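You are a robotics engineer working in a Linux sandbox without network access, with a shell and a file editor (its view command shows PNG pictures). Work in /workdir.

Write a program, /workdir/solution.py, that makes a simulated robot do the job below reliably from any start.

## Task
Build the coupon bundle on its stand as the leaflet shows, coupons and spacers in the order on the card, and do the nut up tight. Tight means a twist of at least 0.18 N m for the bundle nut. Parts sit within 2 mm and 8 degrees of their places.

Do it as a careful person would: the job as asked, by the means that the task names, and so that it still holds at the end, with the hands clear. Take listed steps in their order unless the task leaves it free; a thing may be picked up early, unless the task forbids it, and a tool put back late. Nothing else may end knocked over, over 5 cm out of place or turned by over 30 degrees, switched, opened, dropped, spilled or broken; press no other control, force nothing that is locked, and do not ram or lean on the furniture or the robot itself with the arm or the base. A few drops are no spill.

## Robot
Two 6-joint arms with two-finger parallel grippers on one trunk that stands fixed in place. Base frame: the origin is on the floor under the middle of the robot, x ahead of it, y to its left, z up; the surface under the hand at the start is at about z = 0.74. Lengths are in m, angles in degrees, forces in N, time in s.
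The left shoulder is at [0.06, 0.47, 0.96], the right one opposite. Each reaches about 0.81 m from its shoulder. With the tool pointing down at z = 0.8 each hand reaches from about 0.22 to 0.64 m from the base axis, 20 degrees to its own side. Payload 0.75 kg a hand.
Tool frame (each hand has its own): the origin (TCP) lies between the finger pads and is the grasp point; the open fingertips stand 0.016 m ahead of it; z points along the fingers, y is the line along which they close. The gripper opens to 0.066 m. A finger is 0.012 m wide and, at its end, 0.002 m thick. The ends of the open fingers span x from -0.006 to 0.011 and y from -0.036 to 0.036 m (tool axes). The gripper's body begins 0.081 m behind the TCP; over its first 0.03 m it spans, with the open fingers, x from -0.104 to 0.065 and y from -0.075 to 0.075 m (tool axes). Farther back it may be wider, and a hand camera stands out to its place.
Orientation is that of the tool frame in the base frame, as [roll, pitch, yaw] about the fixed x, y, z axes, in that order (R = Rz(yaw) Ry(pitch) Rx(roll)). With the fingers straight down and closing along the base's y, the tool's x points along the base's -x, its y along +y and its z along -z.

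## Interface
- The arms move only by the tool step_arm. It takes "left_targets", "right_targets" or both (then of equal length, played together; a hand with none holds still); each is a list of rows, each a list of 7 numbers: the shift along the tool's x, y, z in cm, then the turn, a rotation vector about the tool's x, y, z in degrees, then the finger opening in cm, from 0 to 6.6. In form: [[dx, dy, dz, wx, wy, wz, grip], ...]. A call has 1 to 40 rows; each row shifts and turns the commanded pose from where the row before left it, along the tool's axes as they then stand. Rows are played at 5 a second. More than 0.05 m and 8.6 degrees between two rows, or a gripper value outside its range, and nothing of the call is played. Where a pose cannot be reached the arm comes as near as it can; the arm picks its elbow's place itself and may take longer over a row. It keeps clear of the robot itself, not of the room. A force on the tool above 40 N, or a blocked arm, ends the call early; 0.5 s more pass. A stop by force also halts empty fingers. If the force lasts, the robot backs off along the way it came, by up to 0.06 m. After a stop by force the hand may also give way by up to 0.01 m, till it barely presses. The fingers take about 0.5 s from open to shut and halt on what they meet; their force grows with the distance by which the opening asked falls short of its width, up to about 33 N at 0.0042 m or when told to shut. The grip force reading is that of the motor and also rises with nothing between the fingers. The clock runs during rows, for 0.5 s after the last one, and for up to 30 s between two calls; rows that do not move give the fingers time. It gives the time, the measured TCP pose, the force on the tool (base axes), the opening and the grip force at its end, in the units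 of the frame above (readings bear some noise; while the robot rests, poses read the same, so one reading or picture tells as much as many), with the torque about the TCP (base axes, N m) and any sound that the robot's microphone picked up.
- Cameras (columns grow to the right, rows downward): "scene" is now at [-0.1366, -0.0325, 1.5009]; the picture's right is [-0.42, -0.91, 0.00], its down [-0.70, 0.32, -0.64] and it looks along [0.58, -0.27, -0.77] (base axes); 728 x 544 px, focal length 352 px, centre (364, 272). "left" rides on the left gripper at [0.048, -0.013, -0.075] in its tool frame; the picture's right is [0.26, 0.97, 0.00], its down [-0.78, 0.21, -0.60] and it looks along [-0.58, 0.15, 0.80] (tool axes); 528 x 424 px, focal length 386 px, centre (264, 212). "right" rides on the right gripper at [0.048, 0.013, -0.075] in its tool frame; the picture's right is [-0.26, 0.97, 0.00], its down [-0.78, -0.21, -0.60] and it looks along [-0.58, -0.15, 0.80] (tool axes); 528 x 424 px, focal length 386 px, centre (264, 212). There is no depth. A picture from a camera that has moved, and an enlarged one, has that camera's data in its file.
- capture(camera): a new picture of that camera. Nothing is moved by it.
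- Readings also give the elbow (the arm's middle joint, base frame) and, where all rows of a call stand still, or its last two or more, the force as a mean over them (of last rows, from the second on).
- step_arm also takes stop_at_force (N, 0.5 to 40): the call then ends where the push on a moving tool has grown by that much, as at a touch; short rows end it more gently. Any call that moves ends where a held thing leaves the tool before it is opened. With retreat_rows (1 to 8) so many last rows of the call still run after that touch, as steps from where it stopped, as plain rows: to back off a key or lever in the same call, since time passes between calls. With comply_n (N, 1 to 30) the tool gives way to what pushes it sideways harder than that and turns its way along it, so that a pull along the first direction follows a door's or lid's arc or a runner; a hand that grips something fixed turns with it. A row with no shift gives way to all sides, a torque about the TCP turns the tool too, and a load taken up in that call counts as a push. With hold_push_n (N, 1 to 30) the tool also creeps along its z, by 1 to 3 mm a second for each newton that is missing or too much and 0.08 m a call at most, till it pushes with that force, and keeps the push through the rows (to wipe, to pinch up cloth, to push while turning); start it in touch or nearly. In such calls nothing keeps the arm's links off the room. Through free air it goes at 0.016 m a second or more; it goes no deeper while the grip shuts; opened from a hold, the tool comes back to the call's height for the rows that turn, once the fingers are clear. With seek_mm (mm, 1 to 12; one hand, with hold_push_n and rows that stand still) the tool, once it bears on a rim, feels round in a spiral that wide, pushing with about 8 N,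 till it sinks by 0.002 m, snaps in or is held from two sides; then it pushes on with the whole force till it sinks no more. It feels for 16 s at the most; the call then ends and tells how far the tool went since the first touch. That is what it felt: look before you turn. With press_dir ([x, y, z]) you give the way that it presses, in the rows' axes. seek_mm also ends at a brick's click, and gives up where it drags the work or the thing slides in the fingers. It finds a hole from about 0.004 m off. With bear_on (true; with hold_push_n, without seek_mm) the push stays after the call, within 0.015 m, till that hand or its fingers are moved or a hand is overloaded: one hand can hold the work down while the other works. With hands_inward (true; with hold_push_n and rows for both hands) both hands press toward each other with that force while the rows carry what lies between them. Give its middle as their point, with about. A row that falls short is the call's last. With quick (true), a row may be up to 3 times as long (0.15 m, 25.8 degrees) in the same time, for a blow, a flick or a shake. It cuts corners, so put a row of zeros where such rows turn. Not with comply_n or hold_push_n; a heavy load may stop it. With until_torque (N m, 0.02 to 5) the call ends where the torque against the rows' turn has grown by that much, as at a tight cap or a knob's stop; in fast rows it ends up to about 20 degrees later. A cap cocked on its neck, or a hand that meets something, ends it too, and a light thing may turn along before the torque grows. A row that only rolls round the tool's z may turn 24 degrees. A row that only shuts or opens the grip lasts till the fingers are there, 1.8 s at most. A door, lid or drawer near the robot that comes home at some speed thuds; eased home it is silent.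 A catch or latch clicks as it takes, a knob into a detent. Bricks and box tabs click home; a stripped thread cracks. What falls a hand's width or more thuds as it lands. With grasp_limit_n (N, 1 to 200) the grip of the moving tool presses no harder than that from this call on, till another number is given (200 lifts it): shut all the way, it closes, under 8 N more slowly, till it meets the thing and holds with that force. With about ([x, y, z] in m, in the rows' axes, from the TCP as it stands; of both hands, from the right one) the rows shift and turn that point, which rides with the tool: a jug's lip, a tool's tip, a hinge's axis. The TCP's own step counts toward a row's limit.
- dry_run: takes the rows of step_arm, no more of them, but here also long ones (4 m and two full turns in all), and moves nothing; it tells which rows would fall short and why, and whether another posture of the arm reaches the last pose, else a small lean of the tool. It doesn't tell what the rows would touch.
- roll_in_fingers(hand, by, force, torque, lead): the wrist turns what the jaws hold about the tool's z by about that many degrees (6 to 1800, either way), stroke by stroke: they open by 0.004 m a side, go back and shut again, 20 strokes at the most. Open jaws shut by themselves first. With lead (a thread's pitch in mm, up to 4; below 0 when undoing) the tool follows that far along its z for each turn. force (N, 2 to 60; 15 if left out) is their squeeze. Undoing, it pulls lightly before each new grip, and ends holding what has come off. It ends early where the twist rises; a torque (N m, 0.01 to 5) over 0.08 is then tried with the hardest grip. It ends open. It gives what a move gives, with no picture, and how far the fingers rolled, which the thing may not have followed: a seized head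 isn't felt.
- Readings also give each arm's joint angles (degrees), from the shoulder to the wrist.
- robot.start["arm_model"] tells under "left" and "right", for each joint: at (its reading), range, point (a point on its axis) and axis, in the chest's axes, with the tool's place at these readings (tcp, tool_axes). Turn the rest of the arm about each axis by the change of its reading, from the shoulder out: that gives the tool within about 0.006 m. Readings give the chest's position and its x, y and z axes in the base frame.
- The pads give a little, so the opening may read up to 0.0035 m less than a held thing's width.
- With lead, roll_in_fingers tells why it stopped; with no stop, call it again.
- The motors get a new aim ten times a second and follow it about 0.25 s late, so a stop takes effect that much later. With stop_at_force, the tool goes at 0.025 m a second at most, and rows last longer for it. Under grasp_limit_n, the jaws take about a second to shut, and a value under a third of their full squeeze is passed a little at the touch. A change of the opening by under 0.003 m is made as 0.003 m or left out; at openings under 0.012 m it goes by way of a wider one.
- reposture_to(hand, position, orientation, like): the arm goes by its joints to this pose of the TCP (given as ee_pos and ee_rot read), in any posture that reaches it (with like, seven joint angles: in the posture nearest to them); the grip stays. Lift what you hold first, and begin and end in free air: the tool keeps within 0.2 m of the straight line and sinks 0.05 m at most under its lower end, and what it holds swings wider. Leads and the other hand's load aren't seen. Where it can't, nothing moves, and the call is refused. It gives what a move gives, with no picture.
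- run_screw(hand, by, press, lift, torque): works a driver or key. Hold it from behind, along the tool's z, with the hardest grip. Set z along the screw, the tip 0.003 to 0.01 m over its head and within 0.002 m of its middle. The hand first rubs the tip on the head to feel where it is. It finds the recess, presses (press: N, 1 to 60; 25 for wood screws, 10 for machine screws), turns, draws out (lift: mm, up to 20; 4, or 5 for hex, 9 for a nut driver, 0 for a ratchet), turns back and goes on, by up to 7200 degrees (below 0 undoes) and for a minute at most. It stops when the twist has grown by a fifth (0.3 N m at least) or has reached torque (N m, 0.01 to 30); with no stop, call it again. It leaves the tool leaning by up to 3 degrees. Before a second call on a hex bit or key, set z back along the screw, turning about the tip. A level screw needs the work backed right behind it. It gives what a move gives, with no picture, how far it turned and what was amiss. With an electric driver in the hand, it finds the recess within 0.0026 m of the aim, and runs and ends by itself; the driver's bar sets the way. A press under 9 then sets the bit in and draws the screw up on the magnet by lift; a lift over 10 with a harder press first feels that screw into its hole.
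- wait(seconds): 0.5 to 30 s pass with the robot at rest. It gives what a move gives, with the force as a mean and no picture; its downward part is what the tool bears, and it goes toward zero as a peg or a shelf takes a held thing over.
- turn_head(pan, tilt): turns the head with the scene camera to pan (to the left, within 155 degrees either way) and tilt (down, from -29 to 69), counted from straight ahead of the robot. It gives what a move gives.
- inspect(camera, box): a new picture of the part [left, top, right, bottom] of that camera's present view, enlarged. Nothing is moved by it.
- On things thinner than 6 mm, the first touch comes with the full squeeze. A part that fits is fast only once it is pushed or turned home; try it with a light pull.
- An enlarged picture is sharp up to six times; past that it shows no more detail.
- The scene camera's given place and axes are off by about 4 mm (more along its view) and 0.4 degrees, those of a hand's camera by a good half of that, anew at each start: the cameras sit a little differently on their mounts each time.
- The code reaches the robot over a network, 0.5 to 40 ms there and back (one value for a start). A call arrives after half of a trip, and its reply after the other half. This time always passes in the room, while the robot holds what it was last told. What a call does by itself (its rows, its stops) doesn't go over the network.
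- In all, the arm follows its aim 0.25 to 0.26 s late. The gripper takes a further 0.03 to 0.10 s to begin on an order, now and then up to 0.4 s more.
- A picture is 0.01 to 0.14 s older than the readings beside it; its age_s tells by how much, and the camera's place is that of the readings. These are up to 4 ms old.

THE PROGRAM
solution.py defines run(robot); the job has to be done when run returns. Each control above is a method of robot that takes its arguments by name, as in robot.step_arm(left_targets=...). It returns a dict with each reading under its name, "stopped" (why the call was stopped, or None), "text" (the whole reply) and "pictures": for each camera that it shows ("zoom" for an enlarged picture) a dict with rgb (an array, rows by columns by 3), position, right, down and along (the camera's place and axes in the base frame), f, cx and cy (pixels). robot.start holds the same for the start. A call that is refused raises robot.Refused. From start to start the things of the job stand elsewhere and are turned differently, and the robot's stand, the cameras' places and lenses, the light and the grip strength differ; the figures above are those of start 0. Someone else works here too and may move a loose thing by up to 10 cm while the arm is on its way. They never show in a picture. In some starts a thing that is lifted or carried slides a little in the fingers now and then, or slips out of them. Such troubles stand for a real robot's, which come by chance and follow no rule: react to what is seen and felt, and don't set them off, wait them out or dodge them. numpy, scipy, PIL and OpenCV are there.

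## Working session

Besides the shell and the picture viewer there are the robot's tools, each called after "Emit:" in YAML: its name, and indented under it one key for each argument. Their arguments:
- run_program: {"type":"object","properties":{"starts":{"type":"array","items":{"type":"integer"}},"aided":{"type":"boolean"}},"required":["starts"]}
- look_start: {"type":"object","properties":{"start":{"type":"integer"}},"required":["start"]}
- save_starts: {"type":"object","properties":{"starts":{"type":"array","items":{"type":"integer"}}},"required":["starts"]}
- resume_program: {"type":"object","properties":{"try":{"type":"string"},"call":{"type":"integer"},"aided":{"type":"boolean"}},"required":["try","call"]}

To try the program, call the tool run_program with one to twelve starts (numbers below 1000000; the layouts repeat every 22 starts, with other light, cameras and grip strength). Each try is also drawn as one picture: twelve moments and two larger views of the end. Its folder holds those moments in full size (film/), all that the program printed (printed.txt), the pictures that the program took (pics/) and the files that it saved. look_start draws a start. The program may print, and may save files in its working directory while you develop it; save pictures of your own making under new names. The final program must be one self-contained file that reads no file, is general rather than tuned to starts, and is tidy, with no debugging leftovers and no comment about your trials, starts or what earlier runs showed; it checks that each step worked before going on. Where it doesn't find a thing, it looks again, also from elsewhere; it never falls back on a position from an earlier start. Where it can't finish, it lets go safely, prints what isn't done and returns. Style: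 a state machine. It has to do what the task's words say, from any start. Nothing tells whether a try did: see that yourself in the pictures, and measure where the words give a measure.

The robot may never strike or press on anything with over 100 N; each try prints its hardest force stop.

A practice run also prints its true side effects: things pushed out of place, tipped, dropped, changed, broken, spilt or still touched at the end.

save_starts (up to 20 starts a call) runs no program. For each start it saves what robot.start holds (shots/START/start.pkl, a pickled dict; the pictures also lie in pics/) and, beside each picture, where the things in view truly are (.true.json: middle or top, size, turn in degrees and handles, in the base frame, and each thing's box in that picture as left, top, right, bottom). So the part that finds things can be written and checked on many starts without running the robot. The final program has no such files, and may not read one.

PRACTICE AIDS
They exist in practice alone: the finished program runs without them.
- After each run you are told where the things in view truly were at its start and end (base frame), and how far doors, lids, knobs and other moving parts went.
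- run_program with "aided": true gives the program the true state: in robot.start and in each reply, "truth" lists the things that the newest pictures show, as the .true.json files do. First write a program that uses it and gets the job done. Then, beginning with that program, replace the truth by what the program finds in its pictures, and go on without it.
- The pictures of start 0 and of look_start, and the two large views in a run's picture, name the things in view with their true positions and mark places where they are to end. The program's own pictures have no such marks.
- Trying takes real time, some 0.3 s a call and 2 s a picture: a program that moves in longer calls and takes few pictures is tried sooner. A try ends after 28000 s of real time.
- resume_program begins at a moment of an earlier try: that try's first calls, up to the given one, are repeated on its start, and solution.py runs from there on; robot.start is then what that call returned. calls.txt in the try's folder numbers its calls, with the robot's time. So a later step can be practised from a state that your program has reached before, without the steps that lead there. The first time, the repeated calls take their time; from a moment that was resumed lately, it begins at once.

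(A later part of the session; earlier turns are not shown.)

```bash
cd /workdir; cat > tools/mont.py <<'E'
import pickle,numpy as np,cv2,sys
from PIL import Image
def mont(ims,cols):
    h=max(i.shape[0] for i in ims); w=max(i.shape[1] for i in ims)
    rows=(len(ims)+cols-1)//cols
    M=np.zeros((rows*h,cols*w,3),np.uint8)
    for k,i in enumerate(ims):
        M[k//cols*h:k//cols*h+i.shape[0],k%cols*w:k%cols*w+i.shape[1]]=i
    return M
if __name__=='__main__':
    for j,rng in enumerate([range(0,12),range(12,24)]):
        ims=[]
        for s in rng:
            d=pickle.load(open(f'shots/{s}/start.pkl','rb'))
            im=d['pictures']['scene']['rgb'][60:380,80:680].copy()
            cv2.putText(im,str(s),(5,25),0,0.9,(255,0,0),2)
            ims.append(im)
        Image.fromarray(mont(ims,3)).save(f'view/m{j}.png')
E
python3 tools/mont.py; python3 - <<'E'
import json,pickle
for s in range(24):
    things={}
    for c in ['scene','left','right']:
        d=json.load(open(f'/workdir/shots/{s}/pics/000_{c}.true.json'))
        for t in d['things']:
            things[(t['name'],tuple(t['centre']))]=t
    T=list(things.values())
    d=pickle.load(open(f'/workdir/shots/{s}/start.pkl','rb'))
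    g=lambda n:[(t['centre'][:2],t['yaw'],t['tilt'],t['foot_top_z']) for t in T if t['name']==n]
    print(s,'stand',g('coupon stand'),'nut',g('bundle nut'),'Cu',g('copper coupon'), 'sh',d['arm_model']['left']['point'][1],d['chest position'])
    print('     ',[(t['name'][:2],*t['centre'],t['tilt']) for t in T if t['name'].endswith('spacer')], set(t['name'] for t in T if not any(k in t['name'] for k in('coupon','spacer','plate','nut'))))
E
```

```text
0 stand [([0.556, -0.143], -96.0, 0, [0.74, 0.856])] nut [([0.529, -0.631], -117.0, 0, [0.74, 0.754])] Cu [([0.441, 0.039], -20.0, 0, [0.754, 0.757])] sh [0.06, 0.47, 0.0] [0.0001, 0.0, 0.9602]
      [('pl', 0.528, -0.273, 0.744, 0), ('br', 0.599, -0.239, 0.744, 0), ('br', 0.344, -0.391, 0.75, 0), ('st', 0.6, -0.328, 0.744, 0), ('pl', 0.572, -0.434, 0.744, 0)] set()
1 stand [([0.59, -0.106], -104.0, 0, [0.74, 0.856])] nut [] Cu [([0.417, 0.067], -5.0, 0, [0.754, 0.757])] sh [0.06, 0.47, 0.0] [0.0001, -0.0, 0.9599]
      [('pl', 0.577, -0.252, 0.744, 0), ('br', 0.598, -0.32, 0.744, 0), ('br', 0.616, -0.237, 0.744, 0), ('pl', 0.681, -0.29, 0.744, 0), ('st', 0.624, -0.534, 0.744, 0), ('st', 0.437, -0.302, 0.747, 40), ('pl', 0.432, -0.201, 0.744, 0)] set()
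2 stand [([0.382, -0.23], 69.0, 0, [0.74, 0.856])] nut [] Cu [([0.449, -0.016], -6.0, 0, [0.754, 0.757])] sh [0.06, 0.47, 0.0] [-0.0002, 0.0001, 0.96]
      [('pl', 0.469, -0.251, 0.744, 0), ('br', 0.422, -0.573, 0.744, 0), ('br', 0.523, -0.241, 0.744, 0), ('pl', 0.375, -0.449, 0.744, 0), ('st', 0.597, -0.201, 0.744, 0), ('st', 0.681, -0.208, 0.744, 0), ('pl', 0.507, -0.569, 0.744, 0)] set()
3 stand [([0.443, 0.073], -33.0, 0, [0.74, 0.856])] nut [([0.625, -0.247], -94.0, 0, [0.74, 0.754])] Cu [([0.541, 0.291], 37.0, 0, [0.754, 0.757])] sh [0.06, 0.47, 0.0] [0.0001, -0.0002, 0.9599]
      [('pl', 0.427, -0.103, 0.744, 0), ('br', 0.602, 0.056, 0.744, 0), ('pl', 0.399, -0.042, 0.744, 0), ('st', 0.47, -0.129, 0.744, 0)] {'ribbed board'}
4 stand [([0.576, 0.043], 44.0, 0, [0.74, 0.856])] nut [([0.345, -0.349], 127.0, 0, [0.74, 0.754])] Cu [([0.511, 0.205], 6.0, 0, [0.754, 0.757])] sh [0.06, 0.47, 0.0] [0.0001, 0.0001, 0.9598]
      [('pl', 0.57, -0.311, 0.744, 0), ('br', 0.474, -0.092, 0.744, 0), ('br', 0.543, -0.257, 0.744, 0), ('st', 0.6, -0.115, 0.75, 0), ('st', 0.482, -0.222, 0.744, 0), ('pl', 0.481, 0.083, 0.744, 0)] set()
5 stand [([0.33, 0.11], 3.0, 0, [0.74, 0.856])] nut [([0.629, -0.233], 170.0, 0, [0.74, 0.754])] Cu [([0.441, 0.266], 6.0, 0, [0.754, 0.757])] sh [0.06, 0.47, 0.0] [-0.0001, -0.0002, 0.9601]
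      [('br', 0.493, 0.112, 0.744, 0), ('pl', 0.556, -0.22, 0.744, 0), ('st', 0.523, -0.335, 0.744, 0), ('st', 0.435, -0.285, 0.744, 0), ('pl', 0.627, -0.04, 0.744, 0)] {'ribbed board'}
6 stand [([0.527, -0.188], 1.0, 0, [0.74, 0.856])] nut [([0.418, -0.422], 116.0, 0, [0.74, 0.754])] Cu [([0.399, 0.014], 9.0, 0, [0.754, 0.757])] sh [0.06, 0.47, 0.0] [-0.0002, -0.0001, 0.9599]
      [('br', 0.551, -0.359, 0.75, 0), ('br', 0.486, -0.283, 0.744, 0), ('st', 0.316, -0.415, 0.744, 0), ('st', 0.579, -0.287, 0.744, 0), ('pl', 0.599, -0.372, 0.744, 0)] set()
7 stand [([0.335, 0.129], -30.0, 0, [0.74, 0.856])] nut [([0.397, -0.232], -70.0, 0, [0.74, 0.754])] Cu [([0.53, 0.271], 11.0, 0, [0.754, 0.757])] sh [0.06, 0.47, 0.0] [0.0001, -0.0, 0.96]
      [('pl', 0.396, -0.171, 0.744, 0), ('br', 0.435, -0.091, 0.744, 0), ('br', 0.458, 0.148, 0.744, 0), ('pl', 0.553, 0.025, 0.744, 0), ('st', 0.445, -0.261, 0.744, 0), ('st', 0.589, -0.05, 0.744, 0)] set()
8 stand [([0.499, -0.023], 73.0, 0, [0.74, 0.856])] nut [([0.459, -0.42], 127.0, 0, [0.74, 0.754])] Cu [([0.426, 0.232], -11.0, 0, [0.754, 0.757])] sh [0.06, 0.47, 0.0] [-0.0001, -0.0001, 0.9599]
      [('pl', 0.418, 0.001, 0.744, 0), ('br', 0.378, -0.026, 0.744, 0), ('br', 0.489, 0.075, 0.744, 0), ('pl', 0.595, -0.063, 0.744, 0), ('st', 0.38, -0.308, 0.744, 0)] {'ribbed board'}
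9 stand [([0.569, -0.112], -64.0, 0, [0.74, 0.856])] nut [] Cu [([0.424, 0.079], 12.0, 0, [0.754, 0.757])] sh [0.06, 0.47, 0.0] [0.0, 0.0, 0.9599]
      [('pl', 0.447, -0.125, 0.744, 0), ('br', 0.376, -0.377, 0.744, 0), ('br', 0.462, -0.073, 0.744, 0), ('pl', 0.572, -0.354, 0.747, 39), ('st', 0.479, -0.166, 0.744, 0), ('st', 0.393, -0.269, 0.744, 0), ('pl', 0.379, -0.052, 0.744, 0)] set()
10 stand [([0.454, -0.054], -43.0, 0, [0.74, 0.856])] nut [([0.554, -0.408], -77.0, 0, [0.74, 0.754])] Cu [([0.46, 0.098], -4.0, 0, [0.754, 0.757])] sh [0.06, 0.47, 0.0] [0.0001, 0.0, 0.9601]
      [('pl', 0.662, -0.118, 0.744, 0), ('br', 0.512, -0.181, 0.744, 0), ('st', 0.458, -0.402, 0.744, 0), ('st', 0.636, -0.161, 0.744, 0)] {'ribbed board'}
11 stand [([0.343, -0.216], 133.0, 0, [0.74, 0.856])] nut [] Cu [([0.39, 0.287], -22.0, 0, [0.754, 0.757])] sh [0.06, 0.47, 0.0] [0.0002, 0.0001, 0.96]
      [('pl', 0.475, -0.03, 0.744, 0), ('br', 0.342, -0.013, 0.744, 0), ('br', 0.534, 0.063, 0.744, 0), ('pl', 0.572, 0.069, 0.744, 0), ('st', 0.477, 0.124, 0.744, 0), ('st', 0.553, -0.316, 0.744, 0), ('pl', 0.625, 0.069, 0.744, 0)] set()
12 stand [([0.581, -0.114], 135.0, 0, [0.74, 0.856])] nut [] Cu [([0.423, 0.06], -4.0, 0, [0.754, 0.757])] sh [0.06, 0.47, 0.0] [-0.0001, -0.0001, 0.96]
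      [('pl', 0.37, -0.436, 0.744, 0), ('br', 0.707, -0.173, 0.744, 0), ('br', 0.456, -0.074, 0.744, 0), ('pl', 0.331, -0.325, 0.744, 0), ('st', 0.404, -0.05, 0.744, 0), ('st', 0.617, -0.195, 0.744, 0), ('pl', 0.599, -0.373, 0.744, 0)] set()
13 stand [([0.384, -0.024], -53.0, 0, [0.74, 0.856])] nut [([0.401, -0.378], -6.0, 0, [0.74, 0.754])] Cu [([0.375, 0.282], -9.0, 0, [0.754, 0.757])] sh [0.06, 0.47, 0.0] [0.0001, 0.0, 0.9599]
      [('pl', 0.535, -0.028, 0.744, 0), ('br', 0.469, 0.133, 0.744, 0), ('br', 0.418, -0.207, 0.744, 0), ('st', 0.625, 0.086, 0.744, 0), ('st', 0.469, -0.416, 0.744, 0), ('pl', 0.373, -0.259, 0.744, 0)] set()
14 stand [([0.536, 0.01], 99.0, 0, [0.74, 0.856])] nut [] Cu [([0.366, 0.124], 2.0, 0, [0.754, 0.757])] sh [0.06, 0.47, 0.0] [0.0001, -0.0, 0.96]
      [('pl', 0.508, -0.134, 0.75, 0), ('br', 0.624, -0.188, 0.744, 0), ('br', 0.488, -0.193, 0.75, 0), ('pl', 0.589, -0.25, 0.744, 0), ('st', 0.599, 0.11, 0.744, 0), ('st', 0.473, -0.047, 0.744, 0), ('pl', 0.661, 0.081, 0.744, 0)] set()
15 stand [([0.543, 0.05], -43.0, 0, [0.74, 0.856])] nut [([0.318, -0.337], 160.0, 0, [0.74, 0.754])] Cu [([0.364, 0.294], -29.0, 0, [0.754, 0.757])] sh [0.06, 0.47, 0.0] [-0.0002, -0.0, 0.9599]
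      [('pl', 0.356, 0.001, 0.744, 0), ('br', 0.57, -0.168, 0.75, 0), ('st', 0.625, -0.173, 0.744, 0), ('st', 0.546, -0.283, 0.744, 0), ('pl', 0.305, -0.155, 0.744, 0)] {'ribbed board'}
16 stand [([0.395, -0.091], -92.0, 0, [0.74, 0.856])] nut [] Cu [([0.46, 0.131], 7.0, 0, [0.754, 0.757])] sh [0.06, 0.47, 0.0] [-0.0002, 0.0, 0.9599]
      [('pl', 0.621, -0.306, 0.744, 0), ('br', 0.561, -0.102, 0.744, 0), ('br', 0.49, -0.248, 0.75, 0), ('pl', 0.355, -0.343, 0.744, 0), ('st', 0.535, -0.05, 0.744, 0), ('st', 0.478, -0.123, 0.744, 0), ('pl', 0.644, -0.085, 0.744, 0)] set()
17 stand [([0.585, -0.042], -140.0, 0, [0.74, 0.856])] nut [] Cu [([0.48, 0.222], -16.0, 0, [0.754, 0.757])] sh [0.06, 0.47, 0.0] [0.0001, -0.0, 0.9599]
      [('pl', 0.341, 0.007, 0.744, 0), ('br', 0.629, 0.067, 0.744, 0), ('br', 0.593, -0.305, 0.744, 0), ('pl', 0.429, -0.065, 0.744, 0), ('st', 0.513, -0.326, 0.744, 0), ('st', 0.599, -0.126, 0.744, 0), ('pl', 0.47, -0.036, 0.744, 0)] set()
18 stand [([0.553, -0.196], -47.0, 0, [0.74, 0.856])] nut [([0.382, -0.181], 130.0, 0, [0.74, 0.754])] Cu [([0.433, 0.015], -3.0, 0, [0.754, 0.757])] sh [0.06, 0.47, 0.0] [-0.0, -0.0001, 0.96]
      [('pl', 0.688, -0.274, 0.744, 0), ('br', 0.422, -0.313, 0.744, 0), ('br', 0.65, -0.251, 0.744, 0), ('pl', 0.511, -0.429, 0.75, 0), ('st', 0.368, -0.356, 0.744, 0), ('pl', 0.518, -0.116, 0.744, 0)] set()
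19 stand [([0.578, 0.021], -73.0, 0, [0.74, 0.856])] nut [([0.505, 0.008], 94.0, 0, [0.74, 0.754])] Cu [([0.513, 0.176], 10.0, 0, [0.754, 0.757])] sh [0.06, 0.47, 0.0] [-0.0001, 0.0001, 0.96]
      [('pl', 0.489, -0.273, 0.75, 0), ('br', 0.587, -0.234, 0.744, 0), ('pl', 0.439, -0.044, 0.744, 0), ('st', 0.666, -0.119, 0.744, 0), ('st', 0.552, -0.056, 0.744, 0), ('pl', 0.359, -0.202, 0.744, 0)] set()
20 stand [([0.448, -0.173], -163.0, 0, [0.74, 0.856])] nut [([0.611, -0.632], 42.0, 0, [0.74, 0.754])] Cu [([0.417, 0.032], -14.0, 0, [0.754, 0.757])] sh [0.06, 0.47, 0.0] [-0.0001, 0.0001, 0.96]
      [('br', 0.611, -0.327, 0.744, 0), ('br', 0.524, -0.192, 0.744, 0), ('pl', 0.41, -0.352, 0.744, 0), ('st', 0.613, -0.111, 0.744, 0), ('st', 0.651, -0.258, 0.744, 0), ('pl', 0.651, -0.406, 0.744, 0)] set()
21 stand [([0.48, 0.004], 96.0, 0, [0.74, 0.856])] nut [([0.593, 0.02], 24.0, 0, [0.74, 0.754])] Cu [([0.402, 0.155], -9.0, 0, [0.754, 0.757])] sh [0.06, 0.47, 0.0] [0.0, 0.0, 0.9599]
      [('pl', 0.336, -0.08, 0.744, 0), ('br', 0.374, -0.041, 0.744, 0), ('br', 0.324, -0.176, 0.744, 0), ('pl', 0.585, -0.242, 0.75, 0), ('st', 0.323, 0.006, 0.744, 0), ('pl', 0.583, -0.071, 0.744, 0)] set()
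22 stand [([0.556, -0.143], -96.0, 0, [0.74, 0.856])] nut [([0.529, -0.631], -117.0, 0, [0.74, 0.754])] Cu [([0.441, 0.039], -20.0, 0, [0.754, 0.757])] sh [0.06, 0.47, 0.0] [-0.0, -0.0001, 0.96]
      [('pl', 0.528, -0.273, 0.744, 0), ('br', 0.599, -0.239, 0.744, 0), ('br', 0.344, -0.391, 0.75, 0), ('st', 0.6, -0.328, 0.744, 0), ('pl', 0.572, -0.434, 0.744, 0)] set()
23 stand [([0.59, -0.106], -104.0, 0, [0.74, 0.856])] nut [([0.468, -0.101], 121.0, 0, [0.74, 0.754])] Cu [([0.417, 0.067], -5.0, 0, [0.754, 0.757])] sh [0.06, 0.47, 0.0] [0.0, 0.0002, 0.9599]
      [('pl', 0.577, -0.252, 0.744, 0), ('br', 0.598, -0.32, 0.744, 0), ('br', 0.616, -0.237, 0.744, 0), ('pl', 0.681, -0.29, 0.744, 0), ('st', 0.437, -0.302, 0.747, 40), ('pl', 0.432, -0.201, 0.744, 0)] set()
```

View /workdir/view/m0.png

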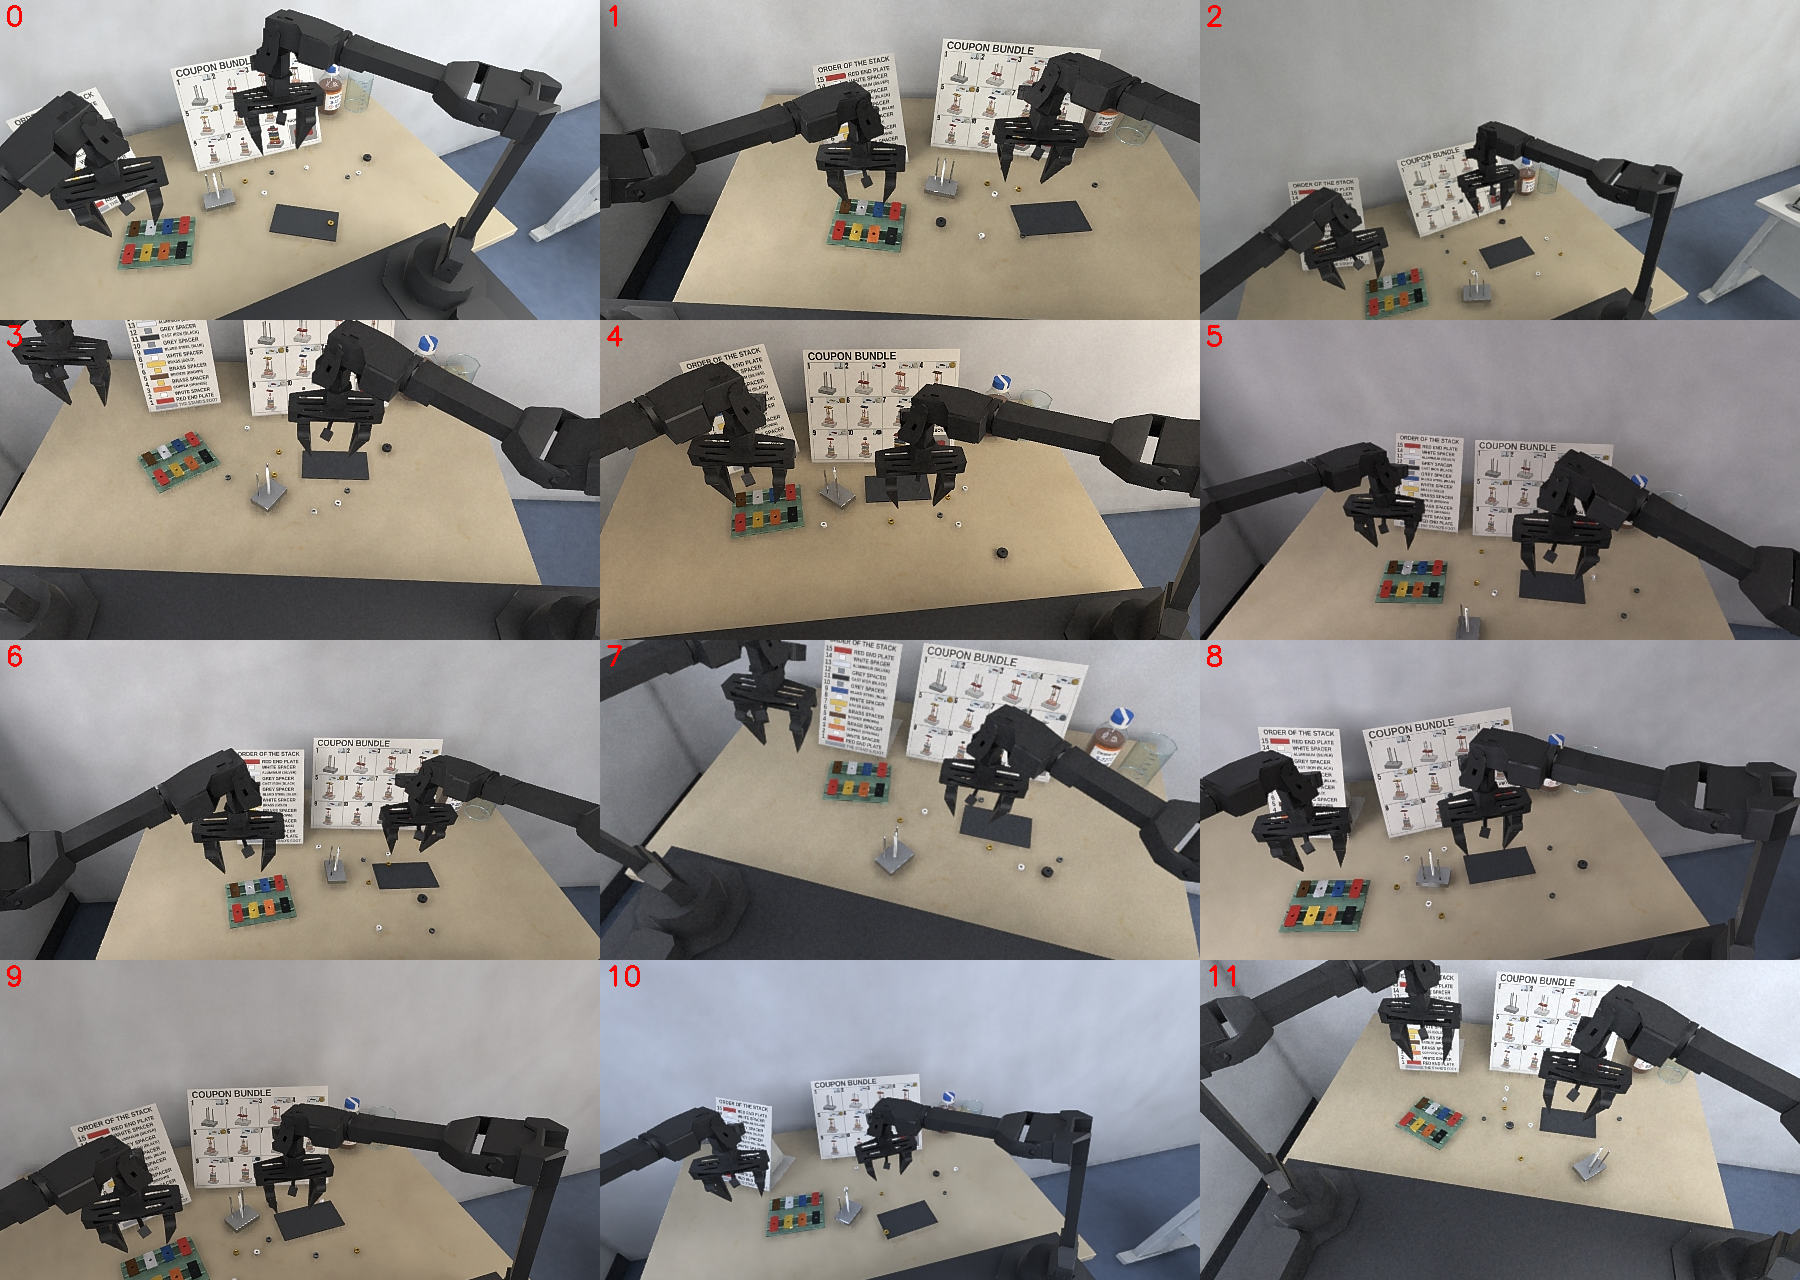

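View /workdir/view/m1.png

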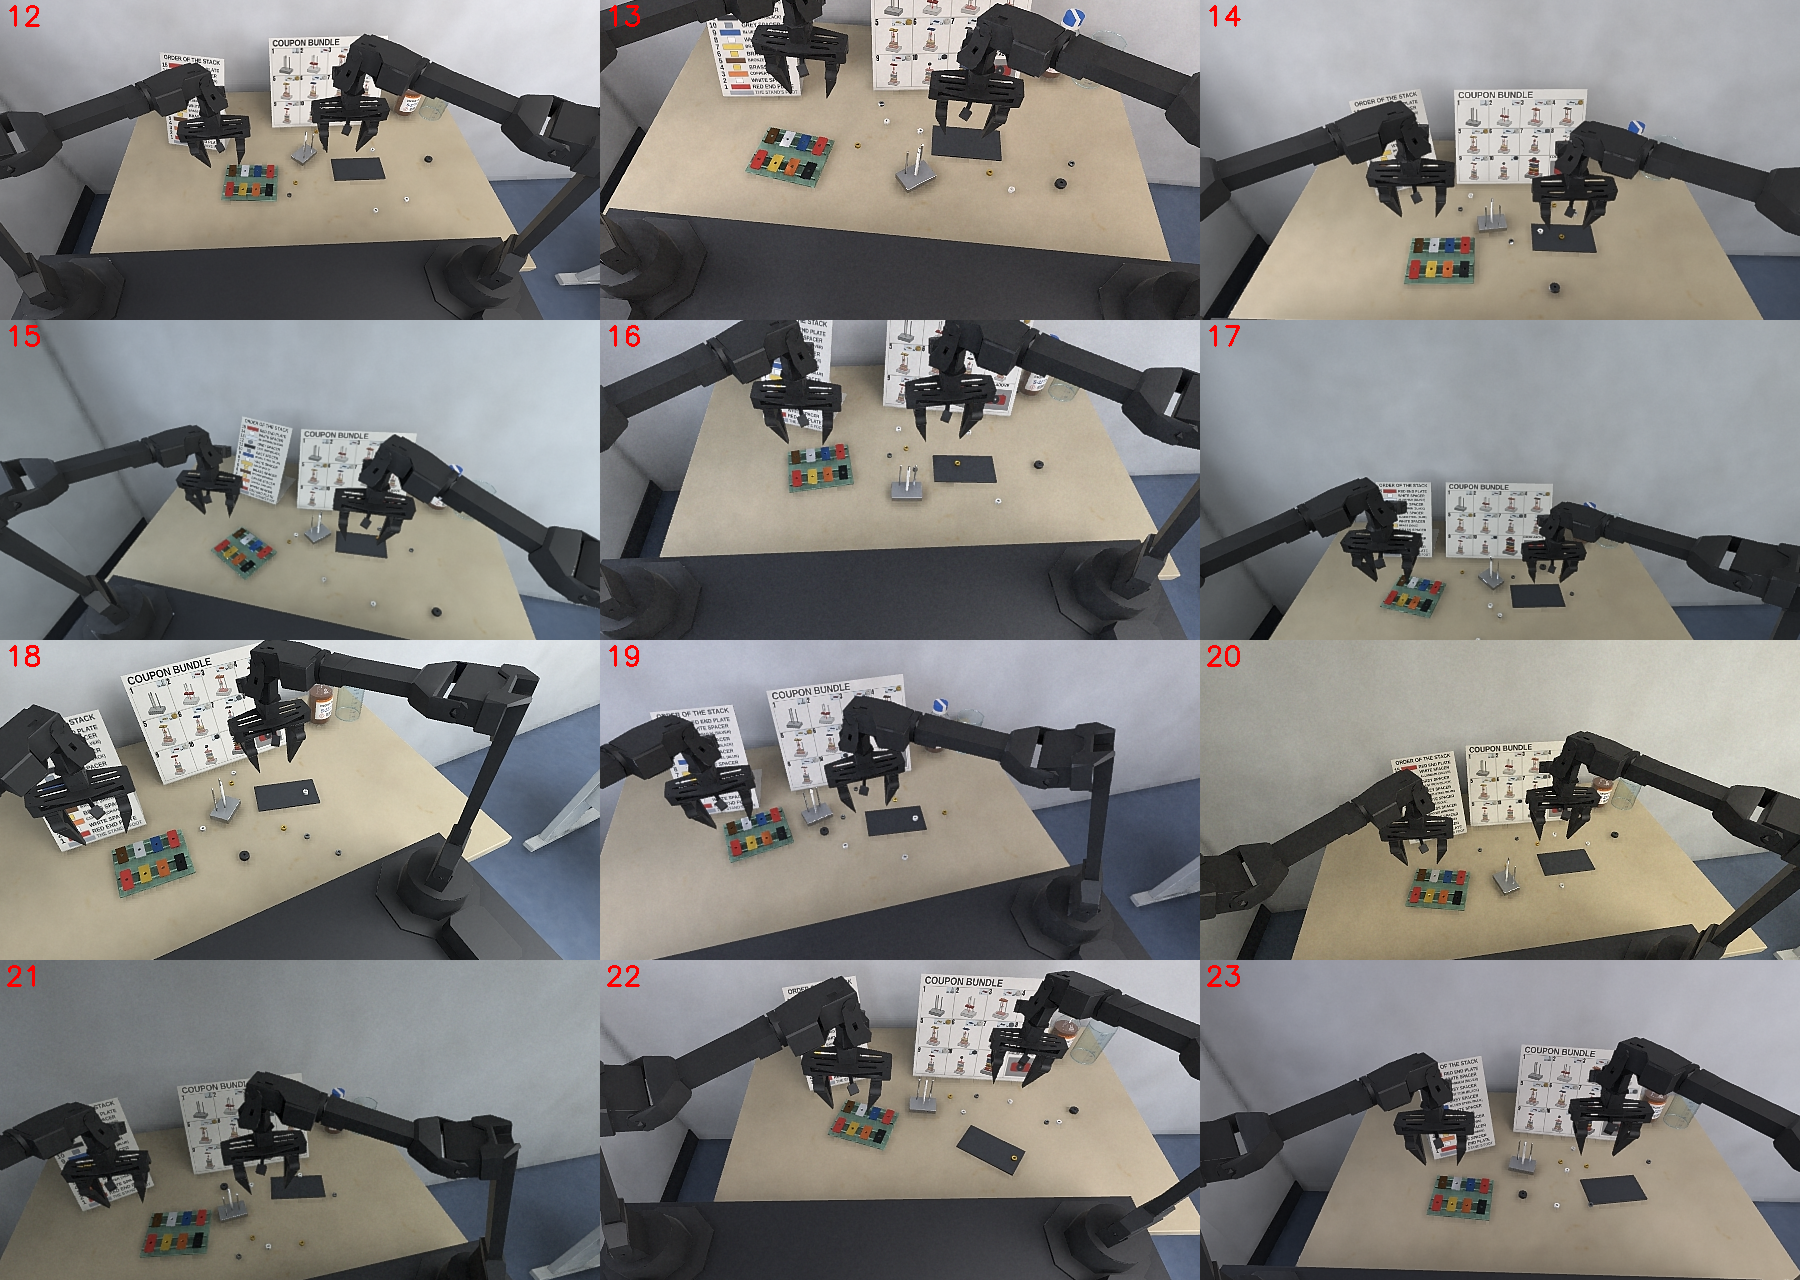

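```bash
cd /workdir; cat > solution.py <<'E'
import numpy as np, json, pickle
from scipy.spatial.transform import Rotation as Rot
from PIL import Image
def Rof(r): return Rot.from_euler('xyz',r,degrees=True).as_matrix()
def rows_to(p0,R0,p1,R1,grip,step=0.04,ang=8):
    rv=Rot.from_matrix(R0.T@R1).as_rotvec()
    n=int(max(1,np.ceil(np.linalg.norm(p1-p0)/step),np.ceil(np.degrees(np.linalg.norm(rv))/ang)))
    out=[];R=R0
    for i in range(n):
        d=R.T@(p1-p0)/n*100
        out.append([*d,*np.degrees(rv/n),grip]); R=R@Rot.from_rotvec(rv/n).as_matrix()
    return [[float(x) for x in r] for r in out]
def proj(pic,P):
    d=np.asarray(P)-pic['position']
    z=d@pic['along']
    return pic['cx']+pic['f']*(d@pic['right'])/z, pic['cy']+pic['f']*(d@pic['down'])/z
def run(robot):
    s=robot.start
    D=Rof([180,0,180])
    for h,p in (('left',[0.25,0.45,1.05]),('right',[0.25,-0.45,1.05])):
        r=robot.step_arm(**{h+'_targets':rows_to(np.array(s[h+'_ee_pos']),Rof(s[h+'_ee_rot']),np.array(p),D,6.6)})
        print(r['text']); print(r.keys(), r['pictures'].keys())
    r=robot.turn_head(pan=0,tilt=40); print(r['text'], r['pictures'].keys())
    pic=robot.capture(camera='scene')['pictures']['scene']
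    def zoom(P,half):
        u,v=proj(pic,P)
        r=robot.inspect(camera='scene',box=[int(u-half*4/3),int(v-half),int(u+half*4/3),int(v+half)])
        z=r['pictures']['zoom']; print(r['text'],{k:(v if k!='rgb' else v.shape) for k,v in z.items()})
    for P,h in (([0.75,-0.25,0.86],70),([0.72,-0.18,0.9],40),([0.72,-0.32,0.9],40),([0.69,-0.17,0.8],40),([0.68,-0.32,0.8],40),([0.7,0.1,0.87],60),([0.556,-0.143,0.79],40),([0.48,0.05,0.75],45),([0.57,-0.3,0.75],45),([0.529,-0.631,0.75],30)):
        zoom(P,h)
E
```

```text
(no output)
```

Emit:
run_program:
  starts: [0]
  aided: true

```text
start 0: the program ran to its end; ended at 6 s after 14 calls; force stops 0; side effects: none; picture: runs/004_start0/film.png
truly, at the start (base frame, m): coupon stand middle [0.556, -0.143, 0.798], turned -96.0 degrees; end plate middle [0.502, -0.029, 0.756], turned -21.0 degrees; plastic spacer middle [0.528, -0.273, 0.744], turned 36.0 degrees; copper coupon middle [0.441, 0.039, 0.756], turned -20.0 degrees; brass spacer middle [0.599, -0.239, 0.744], turned -172.0 degrees; bronze coupon middle [0.546, 0.095, 0.756], turned -18.0 degrees; brass spacer middle [0.344, -0.391, 0.75], turned -78.0 degrees; brass coupon middle [0.456, 0.08, 0.756], turned -21.0 degrees; blued steel coupon middle [0.517, 0.012, 0.756], turned -19.0 degrees; cast iron coupon middle [0.426, -0.002, 0.756], turned -22.0 degrees; steel spacer middle [0.6, -0.328, 0.744], turned -131.0 degrees; aluminium coupon middle [0.531, 0.053, 0.756], turned -20.0 degrees; plastic spacer middle [0.572, -0.434, 0.744], turned 132.0 degrees; end plate middle [0.471, 0.122, 0.756], turned -19.0 degrees; bundle nut middle [0.529, -0.631, 0.747], turned -117.0 degrees; spacer board middle [0.383, -0.333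, 0.743], turned -125.0 degrees
truly, at the end (base frame, m): coupon stand middle [0.556, -0.143, 0.798], turned -96.0 degrees; end plate middle [0.502, -0.029, 0.756], turned -21.0 degrees; copper coupon middle [0.441, 0.039, 0.756], turned -20.0 degrees; bronze coupon middle [0.546, 0.095, 0.756], turned -18.0 degrees; brass spacer middle [0.344, -0.391, 0.75], turned -78.0 degrees; brass coupon middle [0.456, 0.08, 0.756], turned -21.0 degrees; plastic spacer middle [0.483, -0.569, 0.744], turned -2.0 degrees; blued steel coupon middle [0.517, 0.012, 0.756], turned -19.0 degrees; steel spacer middle [0.483, -0.531, 0.744], turned -172.0 degrees; cast iron coupon middle [0.426, -0.002, 0.756], turned -22.0 degrees; steel spacer middle [0.6, -0.328, 0.744], turned -131.0 degrees; aluminium coupon middle [0.531, 0.053, 0.756], turned -20.0 degrees; plastic spacer middle [0.572, -0.434, 0.744], turned 132.0 degrees; end plate middle [0.471, 0.122, 0.756], turned -19.0 degrees; bundle nut middle [0.529, -0.631, 0.747], turned -117.0 degrees; spacer board middle [0.383, -0.333, 0.743], turned -125.0 degrees
osition': array([-1.2110e-01, -2.0000e-04,  1.5155e+00]), 'right': array([-0.0023, -1.    ,  0.    ]), 'down': array([-0.6429,  0.0015, -0.766 ]), 'along': array([ 0.766 , -0.0018, -0.6429]), 'f': 2392.5, 'cx': -363.6, 'cy': 435.2, 'age_s': 0.036, 'rgb': (544, 728, 3)}
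6.80 times; it has an f, cx and cy of its own {'position': array([-1.2110e-01, -2.0000e-04,  1.5155e+00]), 'right': array([-0.0023, -1.    ,  0.    ]), 'down': array([-0.6429,  0.0015, -0.766 ]), 'along': array([ 0.766 , -0.0018, -0.6429]), 'f': 2392.5, 'cx': -3.2, 'cy': 217.6, 'age_s': 0.052, 'rgb': (544, 728, 3)}
6.80 times; it has an f, cx and cy of its own {'position': array([-1.2110e-01, -2.0000e-04,  1.5155e+00]), 'right': array([-0.0023, -1.    ,  0.    ]), 'down': array([-0.6429,  0.0015, -0.766 ]), 'along': array([ 0.766 , -0.0018, -0.6429]), 'f': 2392.5, 'cx': -339.8, 'cy': 204.0, 'age_s': 0.036, 'rgb': (544, 728, 3)}
4.53 times; it has an f, cx and cy of its own {'position': array([-1.2110e-01, -2.0000e-04,  1.5155e+00]), 'right': array([-0.0023, -1.    ,  0.    ]), 'down': array([-0.6429,  0.0015, -0.766 ]), 'along': array([ 0.766 , -0.0018, -0.6429]), 'f': 1595.0, 'cx': 522.7, 'cy': 326.4, 'age_s': 0.052, 'rgb': (544, 728, 3)}
6.80 times; it has an f, cx and cy of its own {'position': array([-1.2110e-01, -2.0000e-04,  1.5155e+00]), 'right': array([-0.0023, -1.    ,  0.    ]), 'down': array([-0.6429,  0.0015, -0.766 ]), 'along': array([ 0.766 , -0.0018, -0.6429]), 'f': 2392.5, 'cx': 24.0, 'cy': -13.6, 'age_s': 0.035, 'rgb': (544, 728, 3)}
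6.04 times; it has an f, cx and cy of its own {'position': array([-1.2110e-01, -2.0000e-04,  1.5155e+00]), 'right': array([-0.0023, -1.    ,  0.    ]), 'down': array([-0.6429,  0.0015, -0.766 ]), 'along': array([ 0.766 , -0.0018, -0.6429]), 'f': 2126.6, 'cx': 484.9, 'cy': -169.2, 'age_s': 0.052, 'rgb': (544, 728, 3)}
6.04 times; it has an f, cx and cy of its own {'position': array([-1.2110e-01, -2.0000e-04,  1.5155e+00]), 'right': array([-0.0023, -1.    ,  0.    ]), 'down': array([-0.6429,  0.0015, -0.766 ]), 'along': array([ 0.766 , -0.0018, -0.6429]), 'f': 2126.6, 'cx': -252.5, 'cy': -18.1, 'age_s': 0.035, 'rgb': (544, 728, 3)}
9.07 times; it has an f, cx and cy of its own {'position': array([-1.2110e-01, -2.0000e-04,  1.5155e+00]), 'right': array([-0.0023, -1.    ,  0.    ]), 'down': array([-0.6429,  0.0015, -0.766 ]), 'along': array([ 0.766 , -0.0018, -0.6429]), 'f': 3190.0, 'cx': -1657.9, 'cy': -262.9, 'age_s': 0.052, 'rgb': (544, 728, 3)}
```

```bash
cd /workdir; ls -R runs/004_start0; cat runs/004_start0/calls.txt; head -c 2500 runs/004_start0/printed.txt
```

```text
runs/004_start0:
calls.txt
film
film.png
pics
printed.txt
solution.py

runs/004_start0/film:
00_0s.png
01_0s.png
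02_6s.png
03_6s.png
04_6s.png
05_6s.png
06_6s.png
07_6s.png
08_6s.png
09_6s.png
10_6s.png
11_6s.png

runs/004_start0/pics:
000_left.json
000_left.png
000_right.json
000_right.png
000_scene.json
000_scene.png
005_scene.json
005_scene.png
006_zoom.json
006_zoom.png
007_zoom.json
007_zoom.png
008_zoom.json
008_zoom.png
009_zoom.json
009_zoom.png
010_zoom.json
010_zoom.png
011_zoom.json
011_zoom.png
012_zoom.json
012_zoom.png
013_zoom.json
013_zoom.png
014_zoom.json
014_zoom.png
015_zoom.json
015_zoom.png
1 2.8 s step_arm
2 4.5 s step_arm
3 5.8 s turn_head
4 5.9 s capture
5 5.9 s inspect
6 6.0 s inspect
7 6.0 s inspect
8 6.1 s inspect
9 6.1 s inspect
10 6.2 s inspect
11 6.2 s inspect
12 6.3 s inspect
13 6.3 s inspect
14 6.4 s inspect
time: 2.8
left_ee_pos: [0.2497, 0.4492, 1.0485]
left_ee_rot: [-178.8, 0.2, -180.0]
left_contact_force: [1.4, 0.3, 1.2]
left_moment: [0.01, -0.05, 0.01]
left_gripper_width: 0.0659
left_grasp_force: 0.0
left_joint angles: [5.0, -32.3, 0.0, 121.8, 1.2, 90.3, 5.0]
left_elbow: [-0.05, 0.4801, 1.245]
right_ee_pos: [0.3412, -0.2423, 1.0825]
right_ee_rot: [-179.2, -0.8, -179.9]
right_contact_force: [0.5, -0.4, 0.3]
right_moment: [0.03, -0.01, 0.01]
right_gripper_width: 0.0659
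right_grasp_force: 0.0
right_joint angles: [39.1, 1.4, 0.0, 84.0, -0.1, 95.7, 38.9]
right_elbow: [0.1121, -0.428, 1.258]
left joints allow a turn about the tool's z of: [180.0, -170.0]
chest position: [0.0001, 0.0, 0.9602]
chest axes: [[1.0, 0.0, 0.0], [0.0, 1.0, 0.0], [0.0, 0.0, 1.0]]
head pan, tilt: [-24.7, 50.2]
dict_keys(['stopped', 'text', 'time', 'left_ee_pos', 'left_ee_rot', 'left_contact_force', 'left_moment', 'left_gripper_width', 'left_grasp_force', 'left_joint angles', 'left_elbow', 'right_ee_pos', 'right_ee_rot', 'right_contact_force', 'right_moment', 'right_gripper_width', 'right_grasp_force', 'right_joint angles', 'right_elbow', "left joints allow a turn about the tool's z of", 'chest position', 'chest axes', 'head pan, tilt', 'truth', 'pictures']) dict_keys([])
time: 4.5
left_ee_pos: [0.2494, 0.4491, 1.0483]
left_ee_rot: [-178.8, 0.2, -180.0]
left_contact_force: [0.2, -1.0, 0.0]
left_moment: [-0.01, -0.01, 0.03]
left_gripper_width: 0.0659
left_grasp_force: 0.0
left_joint angles: [5.0, -32.3, 0.0, 121.8, 1.2, 90.3, 4.9]
left_elbow: [-0.05, 0.4801, 1.245]
right_ee_pos: [0.2521, -0.4488, 1.0502]
right_ee_rot: [179.7, 0.2, 179.8]
right_contact_force: [0.1, 0.0, 0.9]
right_moment: [-0.01, -0.01, -0.07]
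right_gripper_width: 0.0659
right_grasp_force: 0.0
right_joint angles: [6.1, -31.9, 0.0, 121.1, 0.2, 90.5, 6.2]
right_elbow: [-0.0472, -0.4811, 1.2461]
right joints allow a turn about the tool's z of: [170.0, -180.0]
chest position: [0.0001, 0.0, 0.9602]
chest axes: [[1.0, 0.0, 0.0], [0.0, 1.0, 0.0], [0.0, 0.0, 1.0]]
head pan, tilt: [-24.7, 50.2]
dict_keys(['stopped', 'text', 'time', 'left_ee_pos', 'left_ee_rot', 'left_contact_force', 'left_moment', 'left_gripper_width', 'left_grasp_force', 'left_joint angles', 'left_elbow', 'right_ee_pos', 'right_ee_rot', 'right_contact_force', 'right_moment', 'right_gripper_width', 'right_grasp_force', 'right_joint angles', 'right_elbow', "right joints allow a turn about the tool's z of", 'chest position', 'chest axes', 'head pan, tilt', 'truth', 'p
```

View /workdir/runs/004_start0/pics/006_zoom.png

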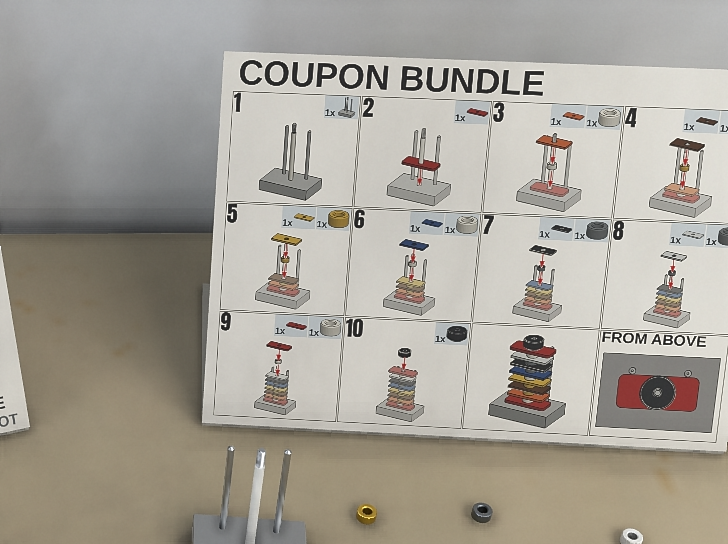

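```bash
cd /workdir; cat > tools/m.py <<'E'
import sys,numpy as np
from PIL import Image
sys.path.insert(0,'/workdir/tools')
from mont import mont
out,cols=sys.argv[1],int(sys.argv[2])
ims=[np.array(Image.open(f).convert('RGB')) for f in sys.argv[3:]]
Image.fromarray(mont(ims,cols)).save(out)
E
cd runs/004_start0/pics; python3 /workdir/tools/m.py /workdir/view/a.png 2 007_zoom.png 008_zoom.png 009_zoom.png 010_zoom.png; python3 /workdir/tools/m.py /workdir/view/b.png 2 011_zoom.png 012_zoom.png 013_zoom.png 014_zoom.png
```

```text
(no output)
```

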